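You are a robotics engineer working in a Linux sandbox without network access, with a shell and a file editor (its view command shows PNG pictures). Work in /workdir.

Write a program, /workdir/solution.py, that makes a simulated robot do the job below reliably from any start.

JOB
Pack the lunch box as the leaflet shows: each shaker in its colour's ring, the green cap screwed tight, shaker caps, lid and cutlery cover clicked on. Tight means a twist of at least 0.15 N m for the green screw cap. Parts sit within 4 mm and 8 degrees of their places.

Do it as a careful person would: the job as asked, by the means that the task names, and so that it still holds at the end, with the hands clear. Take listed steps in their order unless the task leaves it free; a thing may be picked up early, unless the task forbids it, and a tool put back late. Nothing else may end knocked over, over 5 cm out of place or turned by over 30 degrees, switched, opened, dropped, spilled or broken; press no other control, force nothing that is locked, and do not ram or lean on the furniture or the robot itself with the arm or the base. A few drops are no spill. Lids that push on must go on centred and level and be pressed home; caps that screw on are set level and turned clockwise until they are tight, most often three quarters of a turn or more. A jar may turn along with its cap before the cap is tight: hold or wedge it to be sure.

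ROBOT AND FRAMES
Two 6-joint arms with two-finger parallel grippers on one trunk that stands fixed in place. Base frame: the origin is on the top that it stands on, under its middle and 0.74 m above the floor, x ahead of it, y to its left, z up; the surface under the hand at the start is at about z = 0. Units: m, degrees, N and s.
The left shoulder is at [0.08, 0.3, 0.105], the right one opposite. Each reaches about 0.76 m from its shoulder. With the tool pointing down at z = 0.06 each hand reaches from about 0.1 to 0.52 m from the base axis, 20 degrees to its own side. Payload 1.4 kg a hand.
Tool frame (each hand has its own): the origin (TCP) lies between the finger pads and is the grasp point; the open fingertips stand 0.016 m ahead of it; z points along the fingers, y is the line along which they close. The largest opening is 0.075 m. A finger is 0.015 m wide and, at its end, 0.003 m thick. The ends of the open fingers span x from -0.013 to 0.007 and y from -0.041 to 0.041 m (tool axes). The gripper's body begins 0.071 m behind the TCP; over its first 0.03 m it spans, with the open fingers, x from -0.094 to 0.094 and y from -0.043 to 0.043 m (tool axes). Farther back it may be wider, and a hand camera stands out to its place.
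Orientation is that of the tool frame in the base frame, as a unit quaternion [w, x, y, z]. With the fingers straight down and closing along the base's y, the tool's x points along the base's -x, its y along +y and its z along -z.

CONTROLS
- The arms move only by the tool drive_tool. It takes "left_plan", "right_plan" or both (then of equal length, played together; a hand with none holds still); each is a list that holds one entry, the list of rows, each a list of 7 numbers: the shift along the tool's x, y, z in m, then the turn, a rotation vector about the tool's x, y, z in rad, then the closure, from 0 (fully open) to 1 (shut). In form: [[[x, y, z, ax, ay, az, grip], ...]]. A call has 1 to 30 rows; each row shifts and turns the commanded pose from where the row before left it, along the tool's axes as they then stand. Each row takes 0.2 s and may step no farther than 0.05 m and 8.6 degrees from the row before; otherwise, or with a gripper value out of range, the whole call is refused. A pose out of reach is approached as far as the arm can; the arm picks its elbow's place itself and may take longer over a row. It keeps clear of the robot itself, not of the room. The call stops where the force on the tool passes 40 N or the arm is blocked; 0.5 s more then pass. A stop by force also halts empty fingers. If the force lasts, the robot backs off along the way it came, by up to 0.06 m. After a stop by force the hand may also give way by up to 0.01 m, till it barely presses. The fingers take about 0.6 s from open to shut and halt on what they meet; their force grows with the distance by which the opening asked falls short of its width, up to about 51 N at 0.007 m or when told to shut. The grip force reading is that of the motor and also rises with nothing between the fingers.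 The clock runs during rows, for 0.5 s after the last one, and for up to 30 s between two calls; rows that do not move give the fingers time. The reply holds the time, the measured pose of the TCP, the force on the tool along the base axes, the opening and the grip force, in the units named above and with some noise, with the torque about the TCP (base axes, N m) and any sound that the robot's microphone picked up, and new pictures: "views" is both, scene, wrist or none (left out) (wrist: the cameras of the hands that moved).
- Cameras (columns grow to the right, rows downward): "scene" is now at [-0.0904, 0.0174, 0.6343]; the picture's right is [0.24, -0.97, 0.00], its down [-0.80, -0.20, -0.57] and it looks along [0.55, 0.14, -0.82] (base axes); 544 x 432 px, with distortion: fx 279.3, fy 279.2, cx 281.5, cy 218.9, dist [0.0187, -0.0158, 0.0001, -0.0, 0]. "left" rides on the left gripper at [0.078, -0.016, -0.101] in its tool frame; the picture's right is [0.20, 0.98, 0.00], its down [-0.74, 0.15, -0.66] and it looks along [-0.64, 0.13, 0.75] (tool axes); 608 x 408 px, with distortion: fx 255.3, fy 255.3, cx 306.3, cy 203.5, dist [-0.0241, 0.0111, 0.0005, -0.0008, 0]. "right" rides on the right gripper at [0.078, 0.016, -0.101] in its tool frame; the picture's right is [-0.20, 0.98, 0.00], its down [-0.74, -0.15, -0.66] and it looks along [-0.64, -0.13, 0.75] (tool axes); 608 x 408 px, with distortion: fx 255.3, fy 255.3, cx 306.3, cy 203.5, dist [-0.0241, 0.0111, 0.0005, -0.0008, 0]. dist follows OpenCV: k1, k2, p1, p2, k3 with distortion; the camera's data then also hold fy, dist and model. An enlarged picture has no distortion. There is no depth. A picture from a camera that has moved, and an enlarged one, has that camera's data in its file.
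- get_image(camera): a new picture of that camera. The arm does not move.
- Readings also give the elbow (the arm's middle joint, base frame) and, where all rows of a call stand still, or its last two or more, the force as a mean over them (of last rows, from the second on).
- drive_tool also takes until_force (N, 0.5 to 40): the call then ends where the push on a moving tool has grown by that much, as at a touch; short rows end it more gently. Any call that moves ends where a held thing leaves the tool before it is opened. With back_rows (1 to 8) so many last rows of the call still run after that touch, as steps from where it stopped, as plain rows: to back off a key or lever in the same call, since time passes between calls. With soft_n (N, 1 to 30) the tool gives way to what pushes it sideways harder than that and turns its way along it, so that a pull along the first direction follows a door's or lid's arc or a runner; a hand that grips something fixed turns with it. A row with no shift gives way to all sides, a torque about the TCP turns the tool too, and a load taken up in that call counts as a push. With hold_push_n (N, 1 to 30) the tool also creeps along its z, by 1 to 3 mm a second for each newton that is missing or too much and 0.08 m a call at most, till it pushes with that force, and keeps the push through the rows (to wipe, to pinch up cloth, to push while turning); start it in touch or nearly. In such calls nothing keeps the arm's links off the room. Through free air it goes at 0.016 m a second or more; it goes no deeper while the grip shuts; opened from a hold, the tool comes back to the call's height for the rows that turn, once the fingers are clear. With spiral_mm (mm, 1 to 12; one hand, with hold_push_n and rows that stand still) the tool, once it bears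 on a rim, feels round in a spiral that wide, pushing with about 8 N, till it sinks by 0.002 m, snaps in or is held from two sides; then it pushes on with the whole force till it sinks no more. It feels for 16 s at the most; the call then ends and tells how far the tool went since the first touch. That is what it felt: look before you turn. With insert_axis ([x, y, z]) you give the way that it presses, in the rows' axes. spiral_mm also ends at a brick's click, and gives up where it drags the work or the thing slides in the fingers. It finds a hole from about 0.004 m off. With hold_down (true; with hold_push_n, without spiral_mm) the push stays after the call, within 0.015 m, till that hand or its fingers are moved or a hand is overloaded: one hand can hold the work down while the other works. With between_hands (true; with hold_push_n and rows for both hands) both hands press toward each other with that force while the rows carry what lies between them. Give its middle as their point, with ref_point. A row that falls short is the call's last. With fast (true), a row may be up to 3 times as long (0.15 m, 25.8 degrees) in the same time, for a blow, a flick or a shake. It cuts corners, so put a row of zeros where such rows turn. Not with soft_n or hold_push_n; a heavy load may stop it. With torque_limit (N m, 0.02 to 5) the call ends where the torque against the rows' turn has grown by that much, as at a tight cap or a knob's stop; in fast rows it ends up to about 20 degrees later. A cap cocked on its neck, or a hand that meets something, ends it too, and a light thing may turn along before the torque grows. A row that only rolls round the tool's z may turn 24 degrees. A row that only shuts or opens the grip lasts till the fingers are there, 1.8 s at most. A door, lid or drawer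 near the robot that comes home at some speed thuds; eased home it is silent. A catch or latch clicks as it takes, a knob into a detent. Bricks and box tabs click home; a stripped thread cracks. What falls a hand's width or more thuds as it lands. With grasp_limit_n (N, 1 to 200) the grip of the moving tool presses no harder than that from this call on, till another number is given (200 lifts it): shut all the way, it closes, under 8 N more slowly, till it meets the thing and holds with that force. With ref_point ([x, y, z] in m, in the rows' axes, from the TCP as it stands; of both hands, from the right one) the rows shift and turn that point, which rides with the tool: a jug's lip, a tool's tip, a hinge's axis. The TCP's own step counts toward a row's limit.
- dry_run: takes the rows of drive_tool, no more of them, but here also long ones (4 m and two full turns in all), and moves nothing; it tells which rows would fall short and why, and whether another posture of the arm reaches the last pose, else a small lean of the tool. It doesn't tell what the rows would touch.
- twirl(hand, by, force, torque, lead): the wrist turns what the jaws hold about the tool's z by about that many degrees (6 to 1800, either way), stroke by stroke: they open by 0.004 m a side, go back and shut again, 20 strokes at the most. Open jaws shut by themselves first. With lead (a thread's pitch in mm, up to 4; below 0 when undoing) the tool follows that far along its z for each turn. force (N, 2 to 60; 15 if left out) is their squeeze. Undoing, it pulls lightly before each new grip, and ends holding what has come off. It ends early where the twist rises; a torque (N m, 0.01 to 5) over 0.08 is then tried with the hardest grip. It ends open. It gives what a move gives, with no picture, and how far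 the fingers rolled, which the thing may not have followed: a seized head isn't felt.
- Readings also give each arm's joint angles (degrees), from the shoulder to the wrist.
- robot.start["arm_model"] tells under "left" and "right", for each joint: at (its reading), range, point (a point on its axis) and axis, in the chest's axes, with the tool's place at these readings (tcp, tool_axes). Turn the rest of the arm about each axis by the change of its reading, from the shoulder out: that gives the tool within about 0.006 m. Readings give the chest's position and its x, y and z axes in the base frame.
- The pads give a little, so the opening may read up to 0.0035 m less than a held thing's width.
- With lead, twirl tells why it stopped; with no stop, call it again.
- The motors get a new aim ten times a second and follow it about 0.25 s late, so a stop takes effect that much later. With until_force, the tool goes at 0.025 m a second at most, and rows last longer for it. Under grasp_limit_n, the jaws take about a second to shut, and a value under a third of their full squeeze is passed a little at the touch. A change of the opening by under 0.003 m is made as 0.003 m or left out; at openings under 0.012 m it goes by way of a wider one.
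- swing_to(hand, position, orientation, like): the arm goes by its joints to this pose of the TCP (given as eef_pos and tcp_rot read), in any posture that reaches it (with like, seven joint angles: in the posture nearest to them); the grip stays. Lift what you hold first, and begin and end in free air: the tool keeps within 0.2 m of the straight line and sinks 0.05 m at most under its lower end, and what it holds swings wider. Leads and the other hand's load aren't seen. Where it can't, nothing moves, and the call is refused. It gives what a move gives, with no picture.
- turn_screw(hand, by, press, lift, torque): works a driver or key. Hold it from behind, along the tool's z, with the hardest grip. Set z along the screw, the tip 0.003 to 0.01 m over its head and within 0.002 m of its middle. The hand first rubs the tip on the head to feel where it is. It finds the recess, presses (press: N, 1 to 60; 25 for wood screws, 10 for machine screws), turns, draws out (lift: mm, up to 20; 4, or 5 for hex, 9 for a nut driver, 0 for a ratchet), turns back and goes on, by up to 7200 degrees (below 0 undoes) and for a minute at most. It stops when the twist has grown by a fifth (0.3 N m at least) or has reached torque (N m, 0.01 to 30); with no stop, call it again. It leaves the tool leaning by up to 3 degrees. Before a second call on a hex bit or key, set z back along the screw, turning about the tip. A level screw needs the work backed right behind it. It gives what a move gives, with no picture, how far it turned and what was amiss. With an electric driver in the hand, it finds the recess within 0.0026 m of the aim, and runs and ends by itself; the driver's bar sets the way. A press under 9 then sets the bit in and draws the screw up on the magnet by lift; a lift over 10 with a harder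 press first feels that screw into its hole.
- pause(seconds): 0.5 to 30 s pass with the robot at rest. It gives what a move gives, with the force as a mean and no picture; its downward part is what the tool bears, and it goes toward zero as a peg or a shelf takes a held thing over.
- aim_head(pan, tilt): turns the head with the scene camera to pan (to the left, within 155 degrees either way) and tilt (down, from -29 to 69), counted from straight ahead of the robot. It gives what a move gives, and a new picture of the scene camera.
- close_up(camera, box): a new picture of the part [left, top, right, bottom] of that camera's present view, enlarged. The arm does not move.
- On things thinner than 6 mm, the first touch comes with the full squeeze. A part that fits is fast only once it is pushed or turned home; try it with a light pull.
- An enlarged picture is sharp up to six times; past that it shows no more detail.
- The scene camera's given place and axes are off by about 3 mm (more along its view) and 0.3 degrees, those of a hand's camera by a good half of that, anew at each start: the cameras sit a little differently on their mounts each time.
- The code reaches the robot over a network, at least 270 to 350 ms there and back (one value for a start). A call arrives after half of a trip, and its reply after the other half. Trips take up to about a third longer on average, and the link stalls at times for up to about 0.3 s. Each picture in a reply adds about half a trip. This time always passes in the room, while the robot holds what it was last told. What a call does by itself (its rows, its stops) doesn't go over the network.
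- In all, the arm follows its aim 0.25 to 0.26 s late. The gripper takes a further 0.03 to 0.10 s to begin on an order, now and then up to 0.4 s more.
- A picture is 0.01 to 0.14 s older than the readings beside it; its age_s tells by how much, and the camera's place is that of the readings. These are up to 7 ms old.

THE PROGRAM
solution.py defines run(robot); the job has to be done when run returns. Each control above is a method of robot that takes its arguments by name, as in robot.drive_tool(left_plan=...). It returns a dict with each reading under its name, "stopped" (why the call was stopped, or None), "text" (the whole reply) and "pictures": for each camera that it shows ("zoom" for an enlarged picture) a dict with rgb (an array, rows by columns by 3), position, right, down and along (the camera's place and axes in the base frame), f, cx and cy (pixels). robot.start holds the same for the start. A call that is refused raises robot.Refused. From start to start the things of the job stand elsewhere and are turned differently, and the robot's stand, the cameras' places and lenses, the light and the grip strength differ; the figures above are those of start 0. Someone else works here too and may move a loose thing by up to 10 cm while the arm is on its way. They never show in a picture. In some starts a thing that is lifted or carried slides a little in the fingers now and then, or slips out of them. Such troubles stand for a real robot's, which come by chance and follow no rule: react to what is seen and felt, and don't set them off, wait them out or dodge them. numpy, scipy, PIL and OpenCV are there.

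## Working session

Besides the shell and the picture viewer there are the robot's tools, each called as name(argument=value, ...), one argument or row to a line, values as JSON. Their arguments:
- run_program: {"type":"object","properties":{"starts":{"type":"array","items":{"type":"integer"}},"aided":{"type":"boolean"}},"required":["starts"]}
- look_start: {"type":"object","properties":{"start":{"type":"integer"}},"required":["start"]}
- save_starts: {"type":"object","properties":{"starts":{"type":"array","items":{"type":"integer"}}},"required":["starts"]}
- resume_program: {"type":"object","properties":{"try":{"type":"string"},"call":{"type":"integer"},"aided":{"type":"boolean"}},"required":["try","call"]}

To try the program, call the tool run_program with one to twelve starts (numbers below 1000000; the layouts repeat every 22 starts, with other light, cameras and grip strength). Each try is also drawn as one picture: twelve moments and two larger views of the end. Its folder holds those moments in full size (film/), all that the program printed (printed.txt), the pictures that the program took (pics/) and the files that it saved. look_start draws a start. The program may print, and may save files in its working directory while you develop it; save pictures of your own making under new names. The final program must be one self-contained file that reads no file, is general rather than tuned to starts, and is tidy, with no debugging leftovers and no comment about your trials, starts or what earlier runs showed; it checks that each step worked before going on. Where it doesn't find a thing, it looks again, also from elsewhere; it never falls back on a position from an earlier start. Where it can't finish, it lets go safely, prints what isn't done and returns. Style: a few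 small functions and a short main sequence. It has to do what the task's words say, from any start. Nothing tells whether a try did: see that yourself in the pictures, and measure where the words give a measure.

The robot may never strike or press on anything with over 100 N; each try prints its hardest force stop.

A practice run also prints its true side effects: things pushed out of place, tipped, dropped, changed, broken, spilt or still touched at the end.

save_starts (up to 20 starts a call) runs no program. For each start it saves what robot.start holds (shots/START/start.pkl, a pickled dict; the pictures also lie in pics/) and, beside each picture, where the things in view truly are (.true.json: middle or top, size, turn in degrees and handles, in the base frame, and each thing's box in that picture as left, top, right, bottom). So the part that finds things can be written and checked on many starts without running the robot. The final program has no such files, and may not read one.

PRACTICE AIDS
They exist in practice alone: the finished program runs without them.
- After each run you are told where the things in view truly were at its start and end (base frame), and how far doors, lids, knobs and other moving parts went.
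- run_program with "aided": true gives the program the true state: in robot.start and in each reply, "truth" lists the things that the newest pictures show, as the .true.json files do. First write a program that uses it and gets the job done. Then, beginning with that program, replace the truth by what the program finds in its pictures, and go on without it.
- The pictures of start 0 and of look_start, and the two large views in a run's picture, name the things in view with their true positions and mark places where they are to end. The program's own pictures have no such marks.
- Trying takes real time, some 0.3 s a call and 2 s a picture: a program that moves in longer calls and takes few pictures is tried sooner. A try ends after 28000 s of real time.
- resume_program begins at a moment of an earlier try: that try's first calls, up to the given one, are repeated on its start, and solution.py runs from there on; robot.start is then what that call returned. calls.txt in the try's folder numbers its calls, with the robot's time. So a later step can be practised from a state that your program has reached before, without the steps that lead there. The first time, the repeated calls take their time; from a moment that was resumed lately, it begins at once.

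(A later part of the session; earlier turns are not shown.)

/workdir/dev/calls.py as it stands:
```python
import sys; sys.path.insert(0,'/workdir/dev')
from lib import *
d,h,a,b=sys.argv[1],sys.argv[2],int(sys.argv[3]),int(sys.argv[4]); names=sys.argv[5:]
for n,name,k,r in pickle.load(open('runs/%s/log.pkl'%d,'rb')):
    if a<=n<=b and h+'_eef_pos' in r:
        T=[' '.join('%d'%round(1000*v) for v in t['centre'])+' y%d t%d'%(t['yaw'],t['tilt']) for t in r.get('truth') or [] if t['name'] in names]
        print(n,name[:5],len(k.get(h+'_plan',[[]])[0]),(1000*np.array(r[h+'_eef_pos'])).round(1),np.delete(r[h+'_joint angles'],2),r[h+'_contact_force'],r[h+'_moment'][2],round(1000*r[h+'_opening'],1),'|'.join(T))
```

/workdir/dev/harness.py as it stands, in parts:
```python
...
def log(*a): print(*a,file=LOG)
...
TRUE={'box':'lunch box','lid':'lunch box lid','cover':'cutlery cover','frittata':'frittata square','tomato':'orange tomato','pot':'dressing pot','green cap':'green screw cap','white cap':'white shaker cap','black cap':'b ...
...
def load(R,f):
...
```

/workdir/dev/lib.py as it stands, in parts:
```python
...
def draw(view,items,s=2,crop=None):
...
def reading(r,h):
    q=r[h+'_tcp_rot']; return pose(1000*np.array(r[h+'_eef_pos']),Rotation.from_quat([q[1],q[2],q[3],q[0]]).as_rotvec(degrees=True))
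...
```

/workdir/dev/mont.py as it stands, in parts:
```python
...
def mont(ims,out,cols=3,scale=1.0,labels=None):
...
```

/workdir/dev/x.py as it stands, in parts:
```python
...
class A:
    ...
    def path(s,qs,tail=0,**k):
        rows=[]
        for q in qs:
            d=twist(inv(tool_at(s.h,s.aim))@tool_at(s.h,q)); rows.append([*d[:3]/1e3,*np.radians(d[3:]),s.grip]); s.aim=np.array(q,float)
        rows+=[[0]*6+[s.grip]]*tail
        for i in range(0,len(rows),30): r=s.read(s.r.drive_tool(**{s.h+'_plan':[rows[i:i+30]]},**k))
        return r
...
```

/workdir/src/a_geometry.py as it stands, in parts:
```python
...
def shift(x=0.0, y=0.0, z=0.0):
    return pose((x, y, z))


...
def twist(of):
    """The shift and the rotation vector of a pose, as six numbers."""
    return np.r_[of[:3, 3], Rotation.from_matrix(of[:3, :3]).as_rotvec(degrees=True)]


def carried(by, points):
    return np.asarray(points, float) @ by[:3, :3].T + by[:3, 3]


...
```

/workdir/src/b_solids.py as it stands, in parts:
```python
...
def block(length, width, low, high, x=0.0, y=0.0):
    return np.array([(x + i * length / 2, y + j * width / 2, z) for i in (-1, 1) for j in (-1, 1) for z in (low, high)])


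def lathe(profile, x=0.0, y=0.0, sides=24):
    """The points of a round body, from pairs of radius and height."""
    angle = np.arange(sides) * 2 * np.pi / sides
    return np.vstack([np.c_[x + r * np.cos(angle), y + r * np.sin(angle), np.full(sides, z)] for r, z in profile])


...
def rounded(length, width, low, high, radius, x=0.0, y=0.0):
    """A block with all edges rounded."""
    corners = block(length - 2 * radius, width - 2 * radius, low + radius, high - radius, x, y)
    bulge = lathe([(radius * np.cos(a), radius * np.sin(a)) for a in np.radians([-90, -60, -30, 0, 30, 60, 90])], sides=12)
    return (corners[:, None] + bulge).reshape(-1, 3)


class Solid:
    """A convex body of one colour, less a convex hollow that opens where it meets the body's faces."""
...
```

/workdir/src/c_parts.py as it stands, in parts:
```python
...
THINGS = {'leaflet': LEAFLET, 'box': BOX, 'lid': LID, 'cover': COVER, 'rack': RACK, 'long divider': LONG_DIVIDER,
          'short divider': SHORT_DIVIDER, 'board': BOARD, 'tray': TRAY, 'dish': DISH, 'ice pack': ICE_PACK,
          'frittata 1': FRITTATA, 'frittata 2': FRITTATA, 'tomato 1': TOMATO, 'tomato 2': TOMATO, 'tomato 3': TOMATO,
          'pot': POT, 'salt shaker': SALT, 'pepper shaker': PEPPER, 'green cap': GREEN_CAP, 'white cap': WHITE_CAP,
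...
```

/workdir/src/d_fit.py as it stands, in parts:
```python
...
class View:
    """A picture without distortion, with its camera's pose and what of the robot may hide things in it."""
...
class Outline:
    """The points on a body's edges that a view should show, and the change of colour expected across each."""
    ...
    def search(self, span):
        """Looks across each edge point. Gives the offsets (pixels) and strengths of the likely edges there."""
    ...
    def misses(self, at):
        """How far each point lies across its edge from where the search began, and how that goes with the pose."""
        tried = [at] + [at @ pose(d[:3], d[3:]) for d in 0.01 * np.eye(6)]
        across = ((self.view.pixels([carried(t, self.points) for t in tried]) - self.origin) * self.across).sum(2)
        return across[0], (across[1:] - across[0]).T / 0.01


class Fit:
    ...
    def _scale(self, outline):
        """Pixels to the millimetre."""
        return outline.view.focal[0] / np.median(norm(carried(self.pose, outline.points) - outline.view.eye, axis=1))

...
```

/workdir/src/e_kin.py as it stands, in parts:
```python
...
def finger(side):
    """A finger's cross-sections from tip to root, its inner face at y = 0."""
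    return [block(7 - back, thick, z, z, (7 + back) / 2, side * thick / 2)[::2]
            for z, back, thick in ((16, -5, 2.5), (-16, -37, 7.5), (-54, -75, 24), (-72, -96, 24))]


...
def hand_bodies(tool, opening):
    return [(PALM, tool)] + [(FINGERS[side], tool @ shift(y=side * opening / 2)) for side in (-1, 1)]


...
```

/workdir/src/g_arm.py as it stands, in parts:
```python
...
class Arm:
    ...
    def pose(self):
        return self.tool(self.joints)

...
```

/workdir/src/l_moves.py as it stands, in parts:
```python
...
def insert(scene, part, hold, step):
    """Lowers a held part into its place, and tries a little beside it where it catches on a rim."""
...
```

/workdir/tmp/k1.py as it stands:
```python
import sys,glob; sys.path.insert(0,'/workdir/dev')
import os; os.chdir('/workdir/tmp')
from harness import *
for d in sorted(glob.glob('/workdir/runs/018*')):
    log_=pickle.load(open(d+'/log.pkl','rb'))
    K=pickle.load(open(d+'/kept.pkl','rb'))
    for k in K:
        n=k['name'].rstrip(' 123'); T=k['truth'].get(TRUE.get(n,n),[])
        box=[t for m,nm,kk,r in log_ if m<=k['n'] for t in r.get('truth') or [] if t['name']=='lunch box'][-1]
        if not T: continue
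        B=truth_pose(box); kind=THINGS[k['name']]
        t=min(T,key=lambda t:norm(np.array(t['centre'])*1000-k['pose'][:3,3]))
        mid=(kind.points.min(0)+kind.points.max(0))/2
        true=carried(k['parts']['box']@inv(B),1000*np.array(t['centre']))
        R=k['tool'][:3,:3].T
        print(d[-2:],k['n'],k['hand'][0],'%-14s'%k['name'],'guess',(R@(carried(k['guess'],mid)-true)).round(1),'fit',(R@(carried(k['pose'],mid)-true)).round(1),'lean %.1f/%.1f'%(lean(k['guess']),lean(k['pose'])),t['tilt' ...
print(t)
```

View /workdir/tmp/a.png

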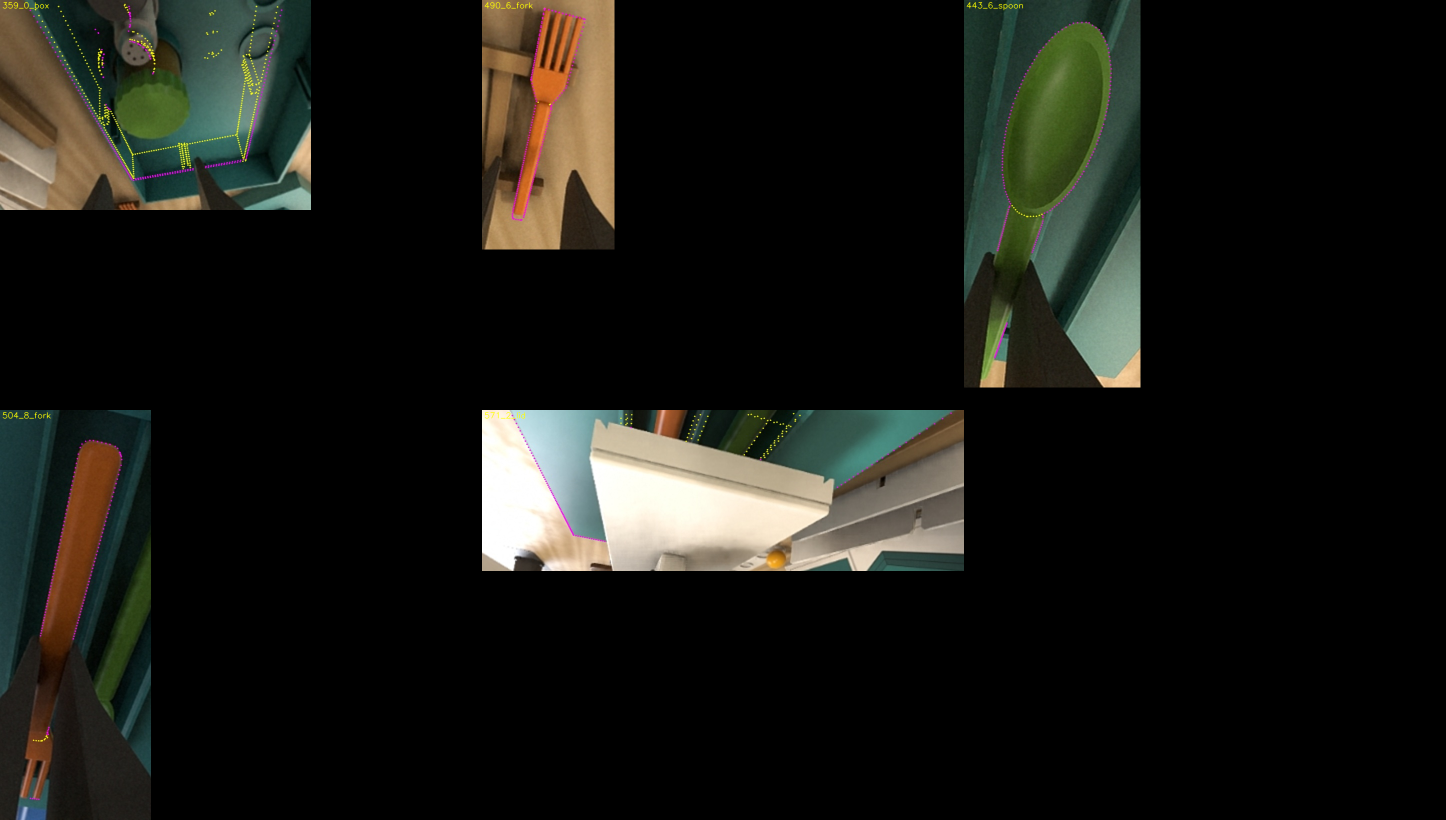

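```bash
cd /workdir; sed -i 's/runs\/018\*/runs\/019*/' tmp/k1.py; python3 tmp/k1.py | sed 's/  */ /g' | sort -k4,5 | awk '{k=$1 $4 $5; c[k]++; if (c[k]<3) print}'; grep -E 'turn [89] ' runs/019_start18/log.txt | tail -8 | sed 's/  */ /g'; python3 dev/calls.py 019_start18 right 300 352 'green screw cap' 'dressing pot' | awk 'NR%4==0' | cut -c1-190 | sed 's/  */ /g'
```

```text
{'name': 'travel fork', 'centre': [0.287, 0.132, 0.093], 'size': [0.135, 0.02, 0.008], 'yaw': -91.0, 'tilt': 13, 'foot_top_z': [0.074, 0.112]}
18 157 l black cap guess [-0.3 -0.9 1.2] fit [ 1. -0.3 -0.9] lean 1.1/2.1 2 [0.024, 0.024, 0.012]
t0 164 r black cap guess [ 3.8 -2.6 -4.8] fit [ 2.2 -2.2 -1.9] lean 1.2/1.8 2 [0.024, 0.024, 0.012]
t1 159 l black cap guess [-1.9 -1.1 2. ] fit [ 0.2 -0.8 -0.5] lean 0.6/1.3 1 [0.024, 0.024, 0.012]
t1 498 l fork guess [ 0.9 -0.7 -3.4] fit [ 0.5 -0.8 -6.1] lean 0.6/4.2 0 [0.135, 0.02, 0.008]
t1 509 l fork guess [ 1.4 -0.8 -7.5] fit [ 1.6 -0.4 -7.6] lean 4.5/7.4 4 [0.135, 0.02, 0.008]
t7 504 l fork guess [ 0.4 -0.2 -2.5] fit [ 1.7 -0.8 -9.1] lean 1.1/4.3 1 [0.135, 0.02, 0.008]
t7 514 l fork guess [ 1.3 -0.4 -9.8] fit [ 1.9 -0.6 -9.8] lean 4.3/8.2 4 [0.135, 0.02, 0.008]
18 202 r green cap guess [-0.1 -1.8 -3.4] fit [ 1.3 -0.9 -2.4] lean 1.3/1.4 1 [0.043, 0.043, 0.015]
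t0 220 l green cap guess [ 0.2 1.7 -0. ] fit [ 1.4 0.3 -1.2] lean 0.9/1.8 2 [0.043, 0.043, 0.015]
t1 208 r green cap guess [0.2 1.4 2.2] fit [ 2.1 1. -0.2] lean 0.2/0.8 0 [0.043, 0.043, 0.015]
t1 228 l green cap guess [ 0.3 -0.4 0.7] fit [ 1.7 -0.4 -1.9] lean 0.9/1.5 1 [0.043, 0.043, 0.015]
t7 236 l green cap guess [ 1.3 -0.3 0.4] fit [ 1.5 -0.6 -2. ] lean 1.1/2.4 1 [0.043, 0.043, 0.015]
18 90 r pepper shaker guess [-0.3 -1.8 1.7] fit [-0.9 -0.9 0.6] lean 1.0/1.6 1 [0.02, 0.02, 0.043]
t0 94 l pepper shaker guess [-1.8 1.3 2.2] fit [-2.4 1.1 1.2] lean 0.3/1.1 1 [0.02, 0.02, 0.043]
t1 93 l pepper shaker guess [-0.6 -1.1 1. ] fit [ 0.3 -0.7 0.1] lean 0.1/0.7 1 [0.02, 0.02, 0.043]
t7 92 r pepper shaker guess [-0.1 -0.7 -3. ] fit [-0.2 -0.2 0.8] lean 0.4/1.2 1 [0.02, 0.02, 0.043]
18 134 l pot guess [-3.4 -0.7 4.6] fit [ 0.7 -0.2 -0.2] lean 1.0/0.5 2 [0.04, 0.04, 0.044]
t0 139 l pot guess [-2.4 -0.6 4.1] fit [ 0.3 -0.9 0. ] lean 1.3/0.4 1 [0.04, 0.04, 0.044]
t1 135 l pot guess [ 0.1 -0.2 1.6] fit [ 0.3 0.3 -0.2] lean 0.6/1.0 1 [0.04, 0.04, 0.044]
t7 135 l pot guess [1.5 0.2 2.1] fit [ 2.6 0.3 -1.1] lean 0.5/2.1 1 [0.04, 0.04, 0.044]
18 113 l salt shaker guess [-0.5 -0.4 5. ] fit [ 2.9 0.4 -0.4] lean 0.6/1.2 1 [0.02, 0.02, 0.043]
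t0 115 l salt shaker guess [ 0.2 -0.2 0. ] fit [ 0. -0.3 -0.9] lean 0.3/0.5 1 [0.02, 0.02, 0.043]
t1 114 l salt shaker guess [-0.2 -0.3 3.2] fit [ 1.2 -0.1 -0.6] lean 0.1/0.7 0 [0.02, 0.02, 0.043]
t7 112 r salt shaker guess [ 1.1 -1.3 -0.2] fit [ 0.3 -0.3 0. ] lean 0.3/0.8 0 [0.02, 0.02, 0.043]
t0 434 l spoon guess [ 0.9 -1. 3. ] fit [ 0.6 -1.2 -6.7] lean 0.7/0.9 1 [0.135, 0.02, 0.008]
t0 443 l spoon guess [ 0.6 -0.4 -5.8] fit [ 0.9 -0.9 -6.5] lean 0.7/0.2 1 [0.135, 0.02, 0.008]
t1 432 l spoon guess [ 0.5 0.5 -3.1] fit [ 1.1 0.8 -7. ] lean 0.3/0.4 0 [0.135, 0.02, 0.008]
t1 442 l spoon guess [ 0.7 -0.1 -7.4] fit [ 0.1 0.3 -7.1] lean 0.1/0.2 0 [0.135, 0.02, 0.008]
t7 432 l spoon guess [ 0.9 0.3 -3.6] fit [ 1.8 -0.3 -9. ] lean 1.3/3.7 1 [0.135, 0.02, 0.008]
t7 443 l spoon guess [ 1.1 -1. -8.3] fit [ 1.5 -0.8 -9.2] lean 3.3/6.6 3 [0.135, 0.02, 0.008]
t0 192 l white cap guess [ 2.5 -1.6 3. ] fit [ 3.1 -1.8 -0.1] lean 0.7/4.6 1 [0.024, 0.024, 0.012]
t7 189 r white cap guess [ 2.6 -2.9 6.1] fit [ 2.8 -2. 4.2] lean 0.1/1.1 0 [0.024, 0.024, 0.012]
t7 210 l white cap guess [-3.4 -0.1 3.2] fit [ 0.1 -0.4 -1.4] lean 1.2/1.9 1 [0.024, 0.024, 0.012]
 turn 9 12 0.68 [-4.3 1.8 -3.1 1.3 0.2 12.7] [0.05, -0.03, 0.08] [1.2, 1.8, 18.0]
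 turn 9 6 0.87 [-4.3 2.1 -3.4 1.1 0. 6.9] [0.05, 0.02, 0.09] [0.9, 1.2, 17.2]
 turn 9 0 0.92 [-4.4 2.1 -3.6 1. 0.1 0.9] [0.04, 0.02, 0.1] [1.6, 0.8, 16.8]
 turn 9 -6 0.97 [-4.6 2.6 -4.8 0.9 1.1 -5.1] [0.11, -0.04, 0.06] [-1.7, -3.3, 19.6]
 turn 9 -12 1.24 [ -4.4 2.7 -4.9 0.9 0.8 -10.8] [0.1, -0.03, 0.13] [-2.1, -3.2, 18.6]
 turn 9 -18 1.51 [ -4.3 2.8 -4.9 0.5 0.8 -16.5] [0.06, 0.0, 0.13] [-0.3, -2.2, 18.8]
 turn 9 -24 1.78 [ -4. 2.7 -5. 0.3 0.8 -22.2] [0.05, -0.05, 0.18] [-1.1, -3.5, 18.5]
 turn 9 -30 1.89 [ -3.9 3. -5. 0.2 0.9 -28.1] [0.07, -0.02, 0.28] [-0.9, -3.0, 18.9]
303 drive 3 [321.9 160.8 65.2] [61.6 52.5 42.5 63.2 99.2 20.8] [-0.2, -3.7, 18.5] 0.05 40.7 329 163 26 y46 t0|329 163 47 y-64 t0
307 drive 2 [326.4 163. 70.3] [ 62. 54. 38.6 66.2 104.3 33.3] [0.0, 0.3, -0.4] -0.01 49.8 329 163 26 y45 t0|329 163 47 y-77 t0
311 drive 4 [325.2 157.8 65.2] [ 58.7 51.5 44.5 61.9 80.9 -20.1] [2.0, 1.2, 17.9] 0.09 40.9 329 163 26 y44 t0|329 163 47 y-83 t0
315 drive 3 [322.6 159. 65.3] [60.3 49. 49.2 57.6 91.3 3.4] [0.2, 0.5, 17.7] 0.05 40.9 329 163 26 y42 t0|329 163 47 y-107 t0
319 drive 3 [321.5 161.6 64.6] [ 62. 53.4 41. 64.7 101.7 27.3] [-0.9, -3.8, 18.3] 0.05 40.9 329 163 26 y40 t0|329 163 46 y-131 t0
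323 drive 15 [328.6 158.5 69.3] [ 58.2 52.4 41.9 63.6 79.2 -24.3] [-3.6, -4.7, -1.5] -0.06 49.8 329 163 26 y39 t0|329 163 47 y-138 t0
327 drive 4 [324.4 157.9 65.1] [ 59.1 50.7 46. 60.4 83.5 -14.2] [1.9, 1.1, 17.1] 0.1 40.9 329 163 26 y38 t0|329 163 46 y-149 t0
331 drive 3 [322. 159.2 64.3] [60.8 51.1 45.5 60.7 93.9 9.1] [-0.5, -2.7, 18.9] 0.04 40.9 329 163 26 y36 t0|329 163 46 y-173 t0
335 drive 3 [321.1 161.5 64.2] [ 62.3 55. 37.9 67.5 103.7 32.8] [-1.4, -3.5, 19.7] 0.04 40.9 329 163 26 y33 t0|329 163 46 y163 t0
339 drive 2 [329.4 158.3 69.4] [ 58. 53.1 40.4 64.8 78.7 -25.7] [-0.9, -1.6, 0.4] -0.03 40.9 329 163 26 y34 t0|329 163 46 y164 t0
343 drive 3 [323.9 157.7 65. ] [59.5 49.9 47.5 59.1 86. -8.2] [1.2, 1.8, 18.0] 0.08 40.9 329 163 26 y33 t0|329 163 46 y146 t0
347 drive 3 [321.5 159.6 63.8] [61.1 50.9 45.8 60.6 96.4 14.7] [-2.1, -3.2, 18.6] 0.13 40.9 329 163 26 y31 t0|329 163 46 y122 t0
351 drive 4 [323.9 163.4 69.1] [ 62.2 55. 37. 67.5 104.1 32.8] [1.8, 3.1, 3.5] -0.07 40.9 329 163 26 y25 t0|329 163 46 y104 t0
```

```bash
cd /workdir; cat > tmp/k2.py <<'E'
import sys,glob; sys.path.insert(0,'/workdir/dev')
import os; os.chdir('/workdir/tmp')
from harness import *
def kept(pattern,names):
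    out=[]
    for d in sorted(glob.glob('/workdir/runs/'+pattern)):
        log_=pickle.load(open(d+'/log.pkl','rb')); seen=set()
        for k in pickle.load(open(d+'/kept.pkl','rb')):
            if k['name'] not in names or (k['name'],k['hand']) in seen: continue
            seen.add((k['name'],k['hand']))
            n=k['name'].rstrip(' 123'); T=k['truth'].get(TRUE.get(n,n),[])
            v=View.__new__(View); v.__dict__.update(k['view']); v.smooth=cv2.GaussianBlur(np.float32(v.rgb),(0,0),0.7); v.screens=hand_bodies(k['tool'],v.opening)
            at=k['guess'].copy()
            if T:
                t=min(T,key=lambda t:norm(np.array(t['centre'])*1000-k['pose'][:3,3])); kind=THINGS[k['name']]
                at[2,3]+=1000*t['centre'][2]-carried(at,(kind.points.min(0)+kind.points.max(0))/2)[2]
            elif k['name']!='cover': continue
            out.append((v,at,k,d))
    return out
if __name__=='__main__':
    ims=[]
    for v,at,k,d in kept('019*',('spoon','fork')):
        f=Fit([v],THINGS[k['name']].solids,at,(3,1,0,0,0,1),5,[],k['tool'])
        ims.append(draw(v,[(THINGS[k['name']].solids,f.pose)],3,20))
    mont(ims,'/workdir/tmp/a.png',5,0.8)
E
python3 tmp/k2.py
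```

```text
(no output)
```

View /workdir/tmp/a.png

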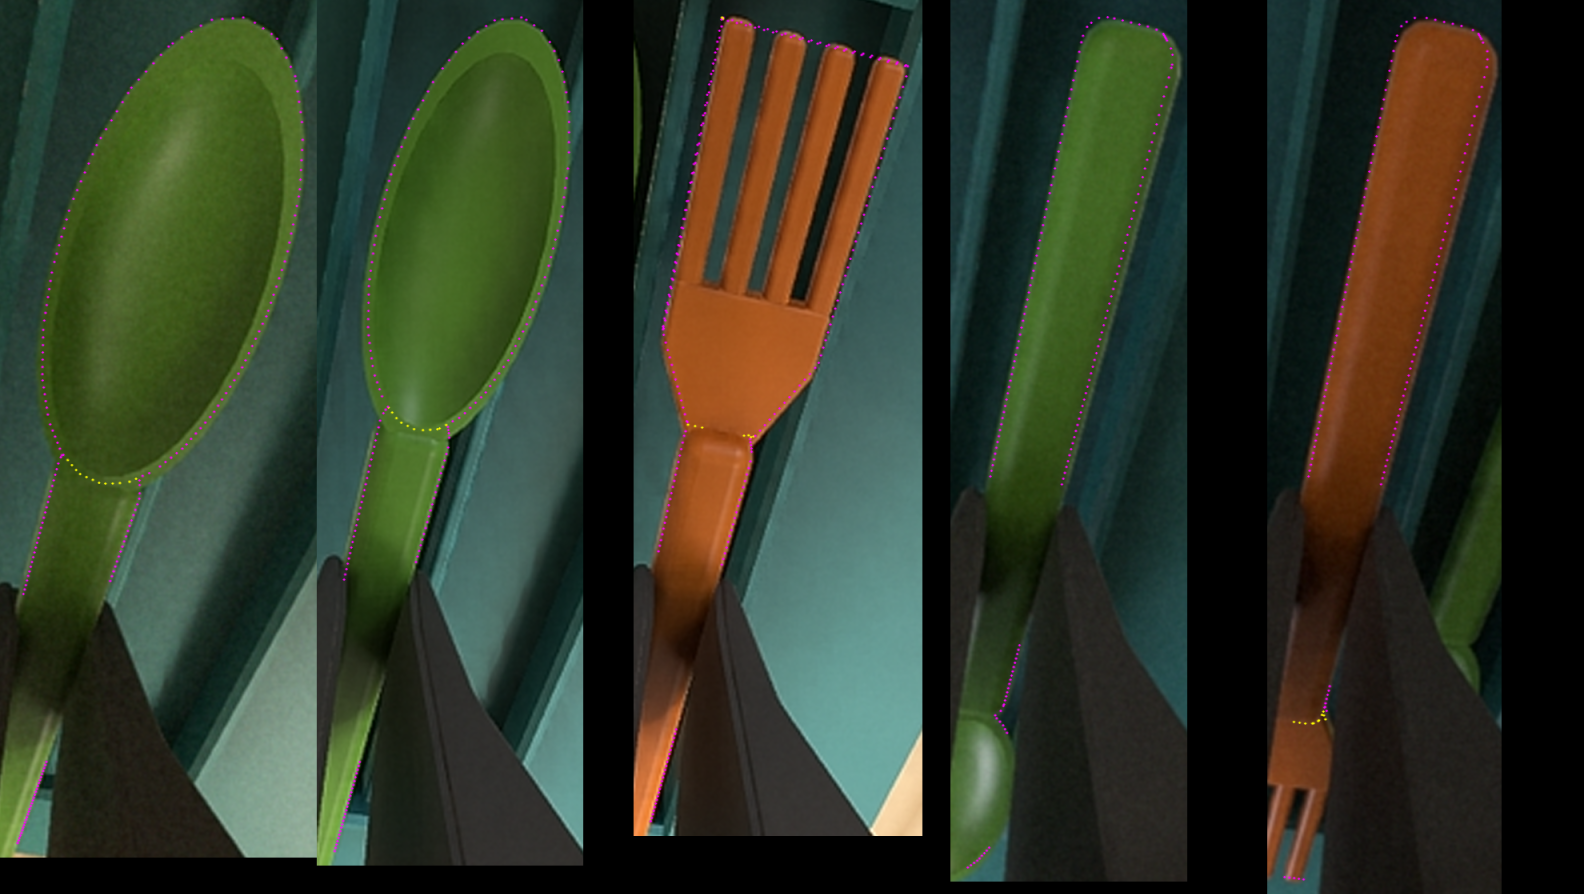

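```bash
cd /workdir; cat > tmp/k3.py <<'E'
import sys; sys.path.insert(0,'/workdir/tmp')
from k2 import *
from scipy.optimize import minimize
def resid(v,solids,at,k,loose):
    f=Fit([v],solids,at,loose,3,[],k['tool'],most=300)
    o=Outline(v,solids,f.pose,[],300); off,st=o.search(8); now=o.misses(f.pose)[0]
    w=st*np.exp(-.5*((off-now[:,None])/3)**2); j=w.argmax(1); r=(off-now[:,None])[np.arange(len(j)),j]; ok=w.max(1)>.1
    sc=f._scale(o)
    return np.mean(np.where(ok,np.minimum(abs(r)/sc,.4),.4)),f
def tune(names,make,p0,pattern='01[89]*',loose=(3,1,0.02,0.02,0.02,1),step=.4):
    K=kept(pattern,names)
    def cost(p): return np.mean([resid(v,make(p,k['name']),at,k,loose)[0] for v,at,k,d in K])
    p=np.array(p0,float); c=cost(p); print(names,len(K),'start',round(c,3))
    for s in (step,step,step/2,step/4):
        for i in range(len(p)):
            for sg in (1,-1):
                while True:
                    q=p.copy(); q[i]+=sg*s; cq=cost(q)
                    if cq<c-2e-4: p,c=q,cq
                    else: break
    print('  ',p.round(2),round(c,3),'free z',[round(twist(inv(k['tool'])@resid(v,make(p,k['name']),at,k,(2.5,.8,2.5,1,2,1))[1].pose@inv(inv(k['tool'])@at))[2],1) for v,at,k,d in K])
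    return p
if __name__=='__main__':
    def cut(p,n):
        h=Solid('green' if n=='spoon' else 'orange',rounded(93,p[0],0,8,p[1],-21))
        if n=='spoon': return [h,Solid('green',lathe([(6,0.2),(10,p[2])])*(p[3]/10,1,1)+(67.5-p[3],0,0))]
        return [h,Solid('orange',np.r_[block(67.5-p[6],20,p[4],p[5],(67.5+p[6])/2),block(1,10,p[4],p[5],25.5)])]
    tune(('spoon','fork'),cut,[10,2.5,7.5,22.5,2,5,36])
    tune(('white cap','black cap'),lambda p,n:[Solid(n[:5],lathe([(p[0],0),(p[0],p[1]),(p[2],p[3])]))],[12,11,7,12],step=.2)
    tune(('green cap',),lambda p,n:[Solid('green',lathe([(p[0],0),(p[0],p[1]),(p[2],p[3])]))],[21.4,11.7,18.3,15.3],step=.2)
    tune(('frittata 1','frittata 2'),lambda p,n:[Solid('yellow',rounded(p[0],p[0],0,30,p[1]))],[43,3])
    tune(('ice pack',),lambda p,n:[Solid('blue',rounded(92,p[0],0,36,p[1]))],[46,4])
    tune(('cover',),lambda p,n:[Solid('white',block(p[0],p[1],0,p[2])),Solid('white',block(p[3],p[4],p[2],p[5]))],[157,62.6,9,48.5,11.4,20])
E
time python3 tmp/k3.py
```

```text
('spoon', 'fork') 5 start 0.183
   [10.4  3.1  8.4 22.3  2.6  5.4 36.2] 0.118 free z [np.float64(0.9), np.float64(-0.1), np.float64(0.9), np.float64(0.4), np.float64(0.1)]
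('white cap', 'black cap') 6 start 0.218
   [11.9 11.2  7.  12. ] 0.212 free z [np.float64(6.8), np.float64(-2.8), np.float64(1.0), np.float64(-0.3), np.float64(-0.5), np.float64(-8.5)]
('green cap',) 5 start 0.254
   [21.2 11.9 18.5 15.5] 0.214 free z [np.float64(1.2), np.float64(-2.6), np.float64(0.0), np.float64(0.5), np.float64(-1.8)]
('frittata 1', 'frittata 2') 7 start 0.201
   [43.2  3. ] 0.191 free z [np.float64(0.7), np.float64(-1.1), np.float64(2.2), np.float64(2.9), np.float64(1.8), np.float64(0.8), np.float64(0.6)]
('ice pack',) 4 start 0.272
   [44.9  3.5] 0.252 free z [np.float64(1.5), np.float64(1.0), np.float64(-0.5), np.float64(1.5)]
('cover',) 2 start 0.305
   [157.   62.8   8.6  48.9  11.4  20. ] 0.265 free z [np.float64(-2.2), np.float64(0.1)]
real	0m45.375s
user	0m44.913s
sys	0m0.403s
```

```bash
cd /workdir; cat > tmp/k4.py <<'E'
import sys; sys.path.insert(0,'/workdir/tmp')
from k2 import *
ims=[]
for v,at,k,d in kept('019*',('white cap','black cap','green cap'))[:10]:
    im=draw(v,[(THINGS[k['name']].solids,k['pose'])],1,30); ims.append(np.uint8(255*(im/255.)**.7))
mont(ims,'/workdir/tmp/a.png',5,0.8)
E
python3 tmp/k4.py
```

```text
(no output)
```

View /workdir/tmp/a.png

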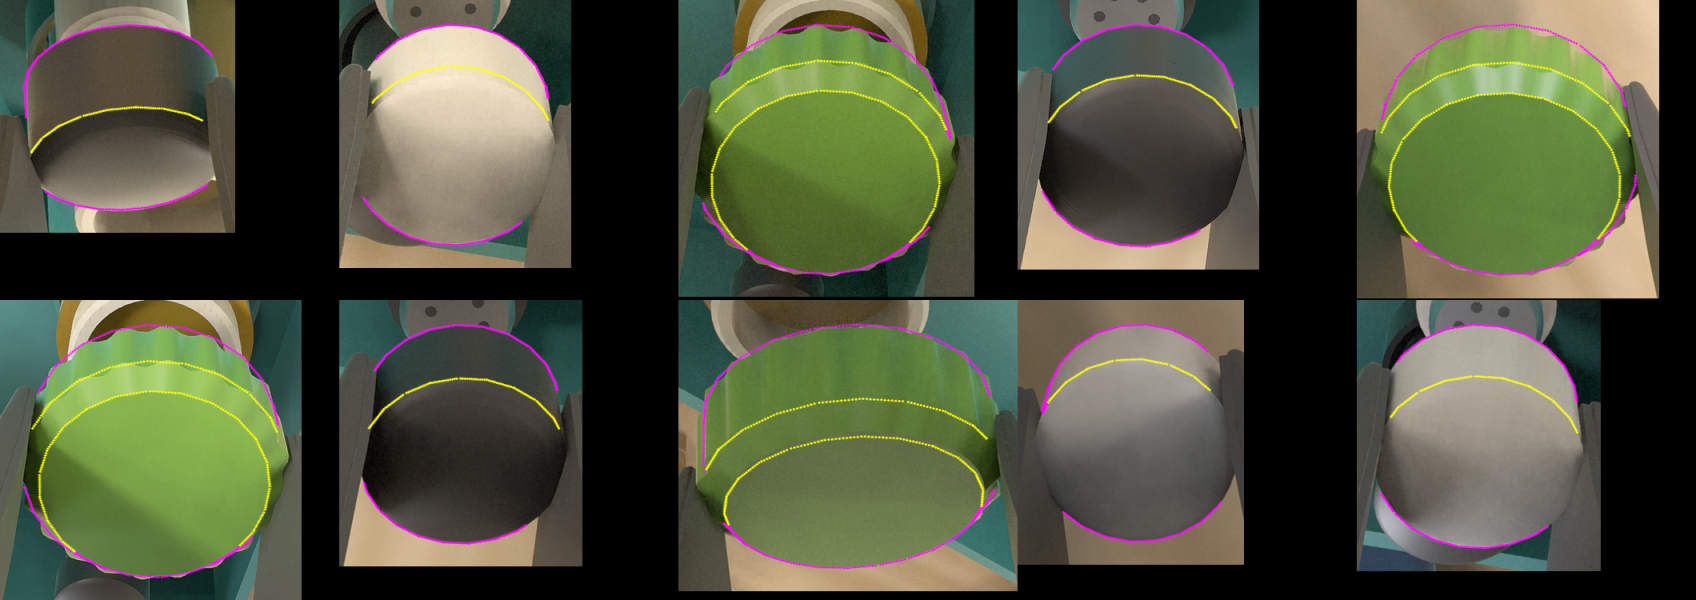

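```bash
cd /workdir; python3 dev/calls.py 018_start1 left 172 177 'ice pack' | sed 's/  */ /g';  python3 dev/calls.py 018_start9 left 371 377 'dressing pot' | sed 's/  */ /g'; python3 dev/calls.py 019_start0 left 417 420 'travel spoon' | sed 's/  */ /g'; python3 dev/calls.py 019_start0 left 506 509 'travel fork' | sed 's/  */ /g'; sed -n '372,378p' runs/018_start9/calls.txt; grep -il 'left the tool' runs/*/log.txt; tail -3 runs/018_start9/printed.txt
```

```text
172 drive 3 [295.1 -5.4 40.3] [ 57.1 31. 84.1 62.6 89.4 -49.1] [-0.7, 0.1, 1.3] -0.04 61.0 302 -3 18 y-110 t0
173 drive 2 [294.5 -4.4 38.2] [ 57.1 31. 84.6 62.3 89.4 -49.1] [0.1, -1.0, 1.6] -0.01 61.0 302 -3 18 y-110 t0
174 drive 2 [294.8 -3.9 36.9] [ 57. 31. 84.9 62. 89.4 -49.1] [-0.4, 1.0, 3.7] 0.01 45.8 301 -3 18 y-111 t0
175 drive 5 [294.5 -3.4 75.2] [ 57. 30.5 76.9 71.4 89.4 -49.2] [-0.8, -0.5, -0.8] -0.03 31.2 302 -5 18 y-111 t0
176 swing 0 [294.8 -3.3 74.4] [ 57. 30.6 77. 71.3 89.4 -49.2] [-0.5, 0.3, 0.1] 0.02 16.1 302 -5 18 y-111 t0
371 drive 3 [146.2 162.8 37.8] [ 52.4 -9.7 134. 57.9 90.2 21.6] [0.1, 0.9, 2.1] 0.0 54.9 149 156 22 y-137 t0
372 drive 1 [146.2 162.7 37.2] [ 52.4 -9.7 134.2 57.7 90.2 21.6] [-0.2, -0.1, 0.3] 0.01 54.9 149 156 22 y-137 t0
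373 drive 2 [146.2 163.5 35.5] [ 52.4 -9.3 134.3 57.6 90.4 21.7] [0.9, 0.2, 3.9] -0.01 39.4 149 157 22 y-137 t0
374 drive 6 [148. 163.2 80.1] [ 52.1 -12.6 126.3 68.2 90.5 21.4] [-0.4, 0.6, -1.9] -0.01 39.4 151 155 66 y-137 t1
375 drive 17 [209.4 187.1 123.3] [ 40.1 -7.4 112.3 77.1 90.6 -10.9] [-0.1, 0.1, -0.7] 0.03 9.9 313 108 20 y-96 t90
376 swing 0 [209.4 187. 123.3] [ 40.2 -7.4 112.3 77.1 90.6 -10.9] [-0.7, -0.3, 0.5] 0.0 0.0 313 108 20 y-96 t90
417 drive 3 [470.4 441.1 37.3] [-19.4 39.6 70.2 63.8 99.1 42.7] [0.5, -0.4, 2.2] -0.04 24.4 468 446 16 y-118 t0
418 drive 2 [470.3 440.9 33.6] [-19.4 40.1 70.1 63.8 99.1 42.9] [-0.1, 0.6, 0.0] 0.0 8.7 468 446 16 y-118 t0
419 drive 4 [468. 440.3 58.3] [-19.3 39.5 65.6 69.4 99.3 42.9] [-0.1, -0.8, -1.2] 0.04 0.0 468 446 16 y-118 t0
420 swing 0 [467.1 440.5 58.3] [-19.4 39.5 65.6 69.6 99.2 42.9] [-0.4, 0.1, 0.7] 0.03 0.0 468 446 16 y-118 t0
506 drive 2 [418.7 468.9 37. ] [-28.3 41.2 68.9 72.9 91.3 34.4] [-0.2, 0.2, 0.5] -0.02 24.1 413 474 16 y-117 t0
507 drive 2 [418.5 468.7 35.1] [-28.3 41.2 69.3 72.4 91.3 34.6] [-0.3, -0.5, 2.2] -0.03 9.0 414 473 16 y-118 t0
508 drive 4 [417.2 467.1 59.1] [-28.2 40.8 64.7 78. 91.2 34.7] [-1.0, -0.6, -1.5] -0.01 0.0 412 474 16 y-117 t0
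509 swing 0 [416.8 467.2 59. ] [-28.3 40.8 64.7 78. 91.1 34.6] [0.1, 0.3, -0.6] 0.0 0.0 412 474 16 y-117 t0
372 843.2 s drive_tool
373 845.8 s drive_tool
374 847.8 s drive_tool
375 850.9 s drive_tool
376 851.9 s swing_to
runs/018_start1/log.txt
runs/018_start9/log.txt
runs/019_start0/log.txt
calls 376 t 851.9 cpu 51
```

```bash
cd /workdir; cat > tmp/k5.py <<'E'
import sys,glob; sys.path.insert(0,'/workdir/dev')
import os; os.chdir('/workdir/tmp')
from harness import *
for d in sorted(glob.glob('/workdir/runs/019*')):
    seen=set(); print(d); os.system("grep -E '^(left|right) ' %s/log.txt | awk 'NR%%2==0' | sed 's/  */ /g'"%d)
    for k in pickle.load(open(d+'/kept.pkl','rb')):
        if (k['name'],k['hand']) in seen: continue
        seen.add((k['name'],k['hand']))
        n=k['name'].rstrip(' 123'); T=k['truth'].get(TRUE.get(n,n),[])
        if not T: continue
        kind=THINGS[k['name']]; t=min(T,key=lambda t:norm(np.array(t['centre'])*1000-k['pose'][:3,3])); mid=(kind.points.min(0)+kind.points.max(0))/2; true=1000*np.array(t['centre'])
        print('  ',k['hand'][0],'%-14s'%k['name'],'guess',(carried(k['guess'],mid)-true).round(1),'fit',(carried(k['pose'],mid)-true).round(1),'box z %.1f'%k['parts']['box'][2,3],flush=True)
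E
python3 -u tmp/k5.py
```

```text
/workdir/runs/019_start0
left 77 0.4 [-13.22 -0.21 -5.06 -0.4 -0.46 -1.03 -3.09 -0.97 -1.25 0.1 -0.35 -1.32 3.35 -3.1 0.2 -0.05 0.05]
right 65 0.55 [ 1.03 -3.89 -2.1 -0.6 -0.53 0.07 -0.94 -0.7 5.25 0.07 0.06 1.95 1.61 -4.3 -0.26 0.09 -0. ]
   l pepper shaker  guess [ 1.2 -0.2 -2.2] fit [ 1.4  0.4 -1.2] box z 0.0
   l salt shaker    guess [ 1.6 -0.5 -1.3] fit [ 1.7 -0.2 -0.5] box z -1.5
   l pot            guess [ 1.2 -1.  -6.2] fit [ 1.2 -0.  -1.4] box z -1.6
   r black cap      guess [ 2.9 -5.6  1.9] fit [ 2.8 -3.1 -0.1] box z -1.2
   l white cap      guess [ 1.9  0.4 -4. ] fit [ 1.8  1.  -0.9] box z -0.1
   l green cap      guess [ 3.5 -0.  -1.7] fit [ 2.3  1.3 -0.5] box z -1.4
   l spoon          guess [ 2.5  0.4 -7. ] fit [ 2.5 -1.3  2.6] box z -3.8
/workdir/runs/019_start1
left 106 0.44 [10.83 -0.04 -5.86 -0.19 -0.26 -0.63 2.24 0.58 -4. 0.04 0.06 -0.54 2.38 -3.85 -0.11 -0.03 0.03]
right 71 0.42 [13.69 3.16 -2.73 0.73 -0.06 -0.71 1.99 2.09 0.12 0.06 0.25 0.78 0.79 0.04 -0.04 0.03 -0.02]
   l pepper shaker  guess [ 4.9  3.9 -1.2] fit [ 4.6  2.9 -0.2] box z -0.1
   l salt shaker    guess [ 4.2  2.1 -3.7] fit [ 4.3  4.3 -0.3] box z -0.6
   l pot            guess [ 4.   3.4 -2.2] fit [ 4.5  3.7 -0.4] box z -0.5
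   l black cap      guess [ 4.3  2.1 -2.2] fit [4.5 4.1 0.3] box z 0.1
   r green cap      guess [4.1 2.8 1.2] fit [4.  0.8 3.7] box z -0.6
   l green cap      guess [ 4.7  4.1 -1.6] fit [4.6 5.4 1. ] box z -0.6
   l spoon          guess [4.2 3.7 0.4] fit [3.9 3.  4.3] box z -2.5
   l fork           guess [4.1 2.4 0.4] fit [4.3 2.8 3.1] box z -3.0
/workdir/runs/019_start18
left 95 0.54 [ 8.16 6.06 -6.7 -0.48 -0.55 -1.14 1.95 -0.42 2.32 0.05 0.24 -0.36 -1.58 -3.23 -0.22 0.05 0.07]
right 84 0.45 [ 8.03 0.08 -4.02 -0.35 -0.4 -0.29 -0.08 -2.06 -1.95 0.08 0.17 2.02 1.04 -1.01 0.04 0.13 -0.01]
   r pepper shaker  guess [ 6.2  2.4 -1.5] fit [ 5.3  2.8 -0.2] box z 0.2
   l salt shaker    guess [ 5.2  1.6 -4.8] fit [6.1 4.9 0.6] box z 1.0
   l pot            guess [ 3.8  2.2 -4.8] fit [5.2 5.  0.7] box z 0.2
   l black cap      guess [ 4.8  3.9 -0.5] fit [5.4 5.2 1.6] box z -0.1
   r green cap      guess [6.4 2.7 2.4] fit [5.2 2.3 0.9] box z -0.8
/workdir/runs/019_start7
left 108 0.44 [ 0.45 4.02 -0.48 -0.5 -0.49 0.17 -1.31 -0.65 -0.16 0.04 0.07 1.92 2.69 -1.98 0.03 -0.1 -0.23]
right 63 0.47 [-0.99 -0.97 -3.04 0.03 -0.62 -0.03 -2.01 -0.34 1.43 0.06 -0.02 1.08 -0.33 -4.3 -0.01 -0.02 -0.09]
   r pepper shaker  guess [5.3 1.4 3. ] fit [ 4.8  2.3 -0.6] box z 0.1
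   r salt shaker    guess [5.5 0.1 0. ] fit [4.8 1.2 0. ] box z 0.4
   l pot            guess [ 4.9  3.2 -1.7] fit [5.1 4.3 1.4] box z 0.8
   r white cap      guess [ 4.9 -0.1 -0.2] fit [4.1 0.5 1.7] box z 1.0
   l white cap      guess [ 5.   1.3 -2.1] fit [4.8 4.9 2.5] box z 1.0
   l green cap      guess [5.  5.5 0.3] fit [4.7 5.8 2.6] box z 1.0
   l spoon          guess [4.9 5.  2.2] fit [4.4 6.  7.6] box z -1.3
   l fork           guess [4.8 4.6 0.9] fit [4.4 5.9 7.5] box z -1.7
```

```bash
cd /workdir; cat > tmp/f1.py <<'E'
import sys,glob; sys.path.insert(0,'/workdir/dev')
from lib import *
def fingers(opening):
    return [Solid('black',carried(shift(y=side*opening/2),np.vstack(finger(side)[:2]))) for side in (-1,1)]
def start_view(s,h):
    st=pickle.load(open(f'/workdir/shots/{s}/start.pkl','rb')); v=View(st['pictures'][h]); v.pose=inv(reading(st,h))@v.pose; return v,1000*st[h+'_opening']
if __name__=='__main__':
    ims=[]
    for s,h in ((0,'left'),(1,'left'),(7,'left'),(0,'right'),(1,'right'),(7,'right')):
        v,o=start_view(s,h); im=draw(v,[(fingers(o),np.eye(4))],4,30); ims.append(np.uint8(255*(im/255.)**.6)); print(twist(v.pose),o)
    mont(ims,'/workdir/tmp/a.png',2,0.8)
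E
python3 tmp/f1.py
```

```text
[  77.96  -15.97 -102.07  -34.33  -27.98   74.54] 75.0
[  77.87  -16.72 -101.99  -34.35  -28.     74.57] 74.89999999999999
[  77.97  -15.91 -101.73  -34.36  -27.92   74.78] 74.89999999999999
[  78.06   15.42 -101.11  -29.48  -36.29   96.8 ] 75.0
[  77.04   15.51 -101.1   -29.55  -36.21   96.63] 74.89999999999999
[  77.8    15.55 -100.73  -29.47  -36.21   96.84] 74.89999999999999
```

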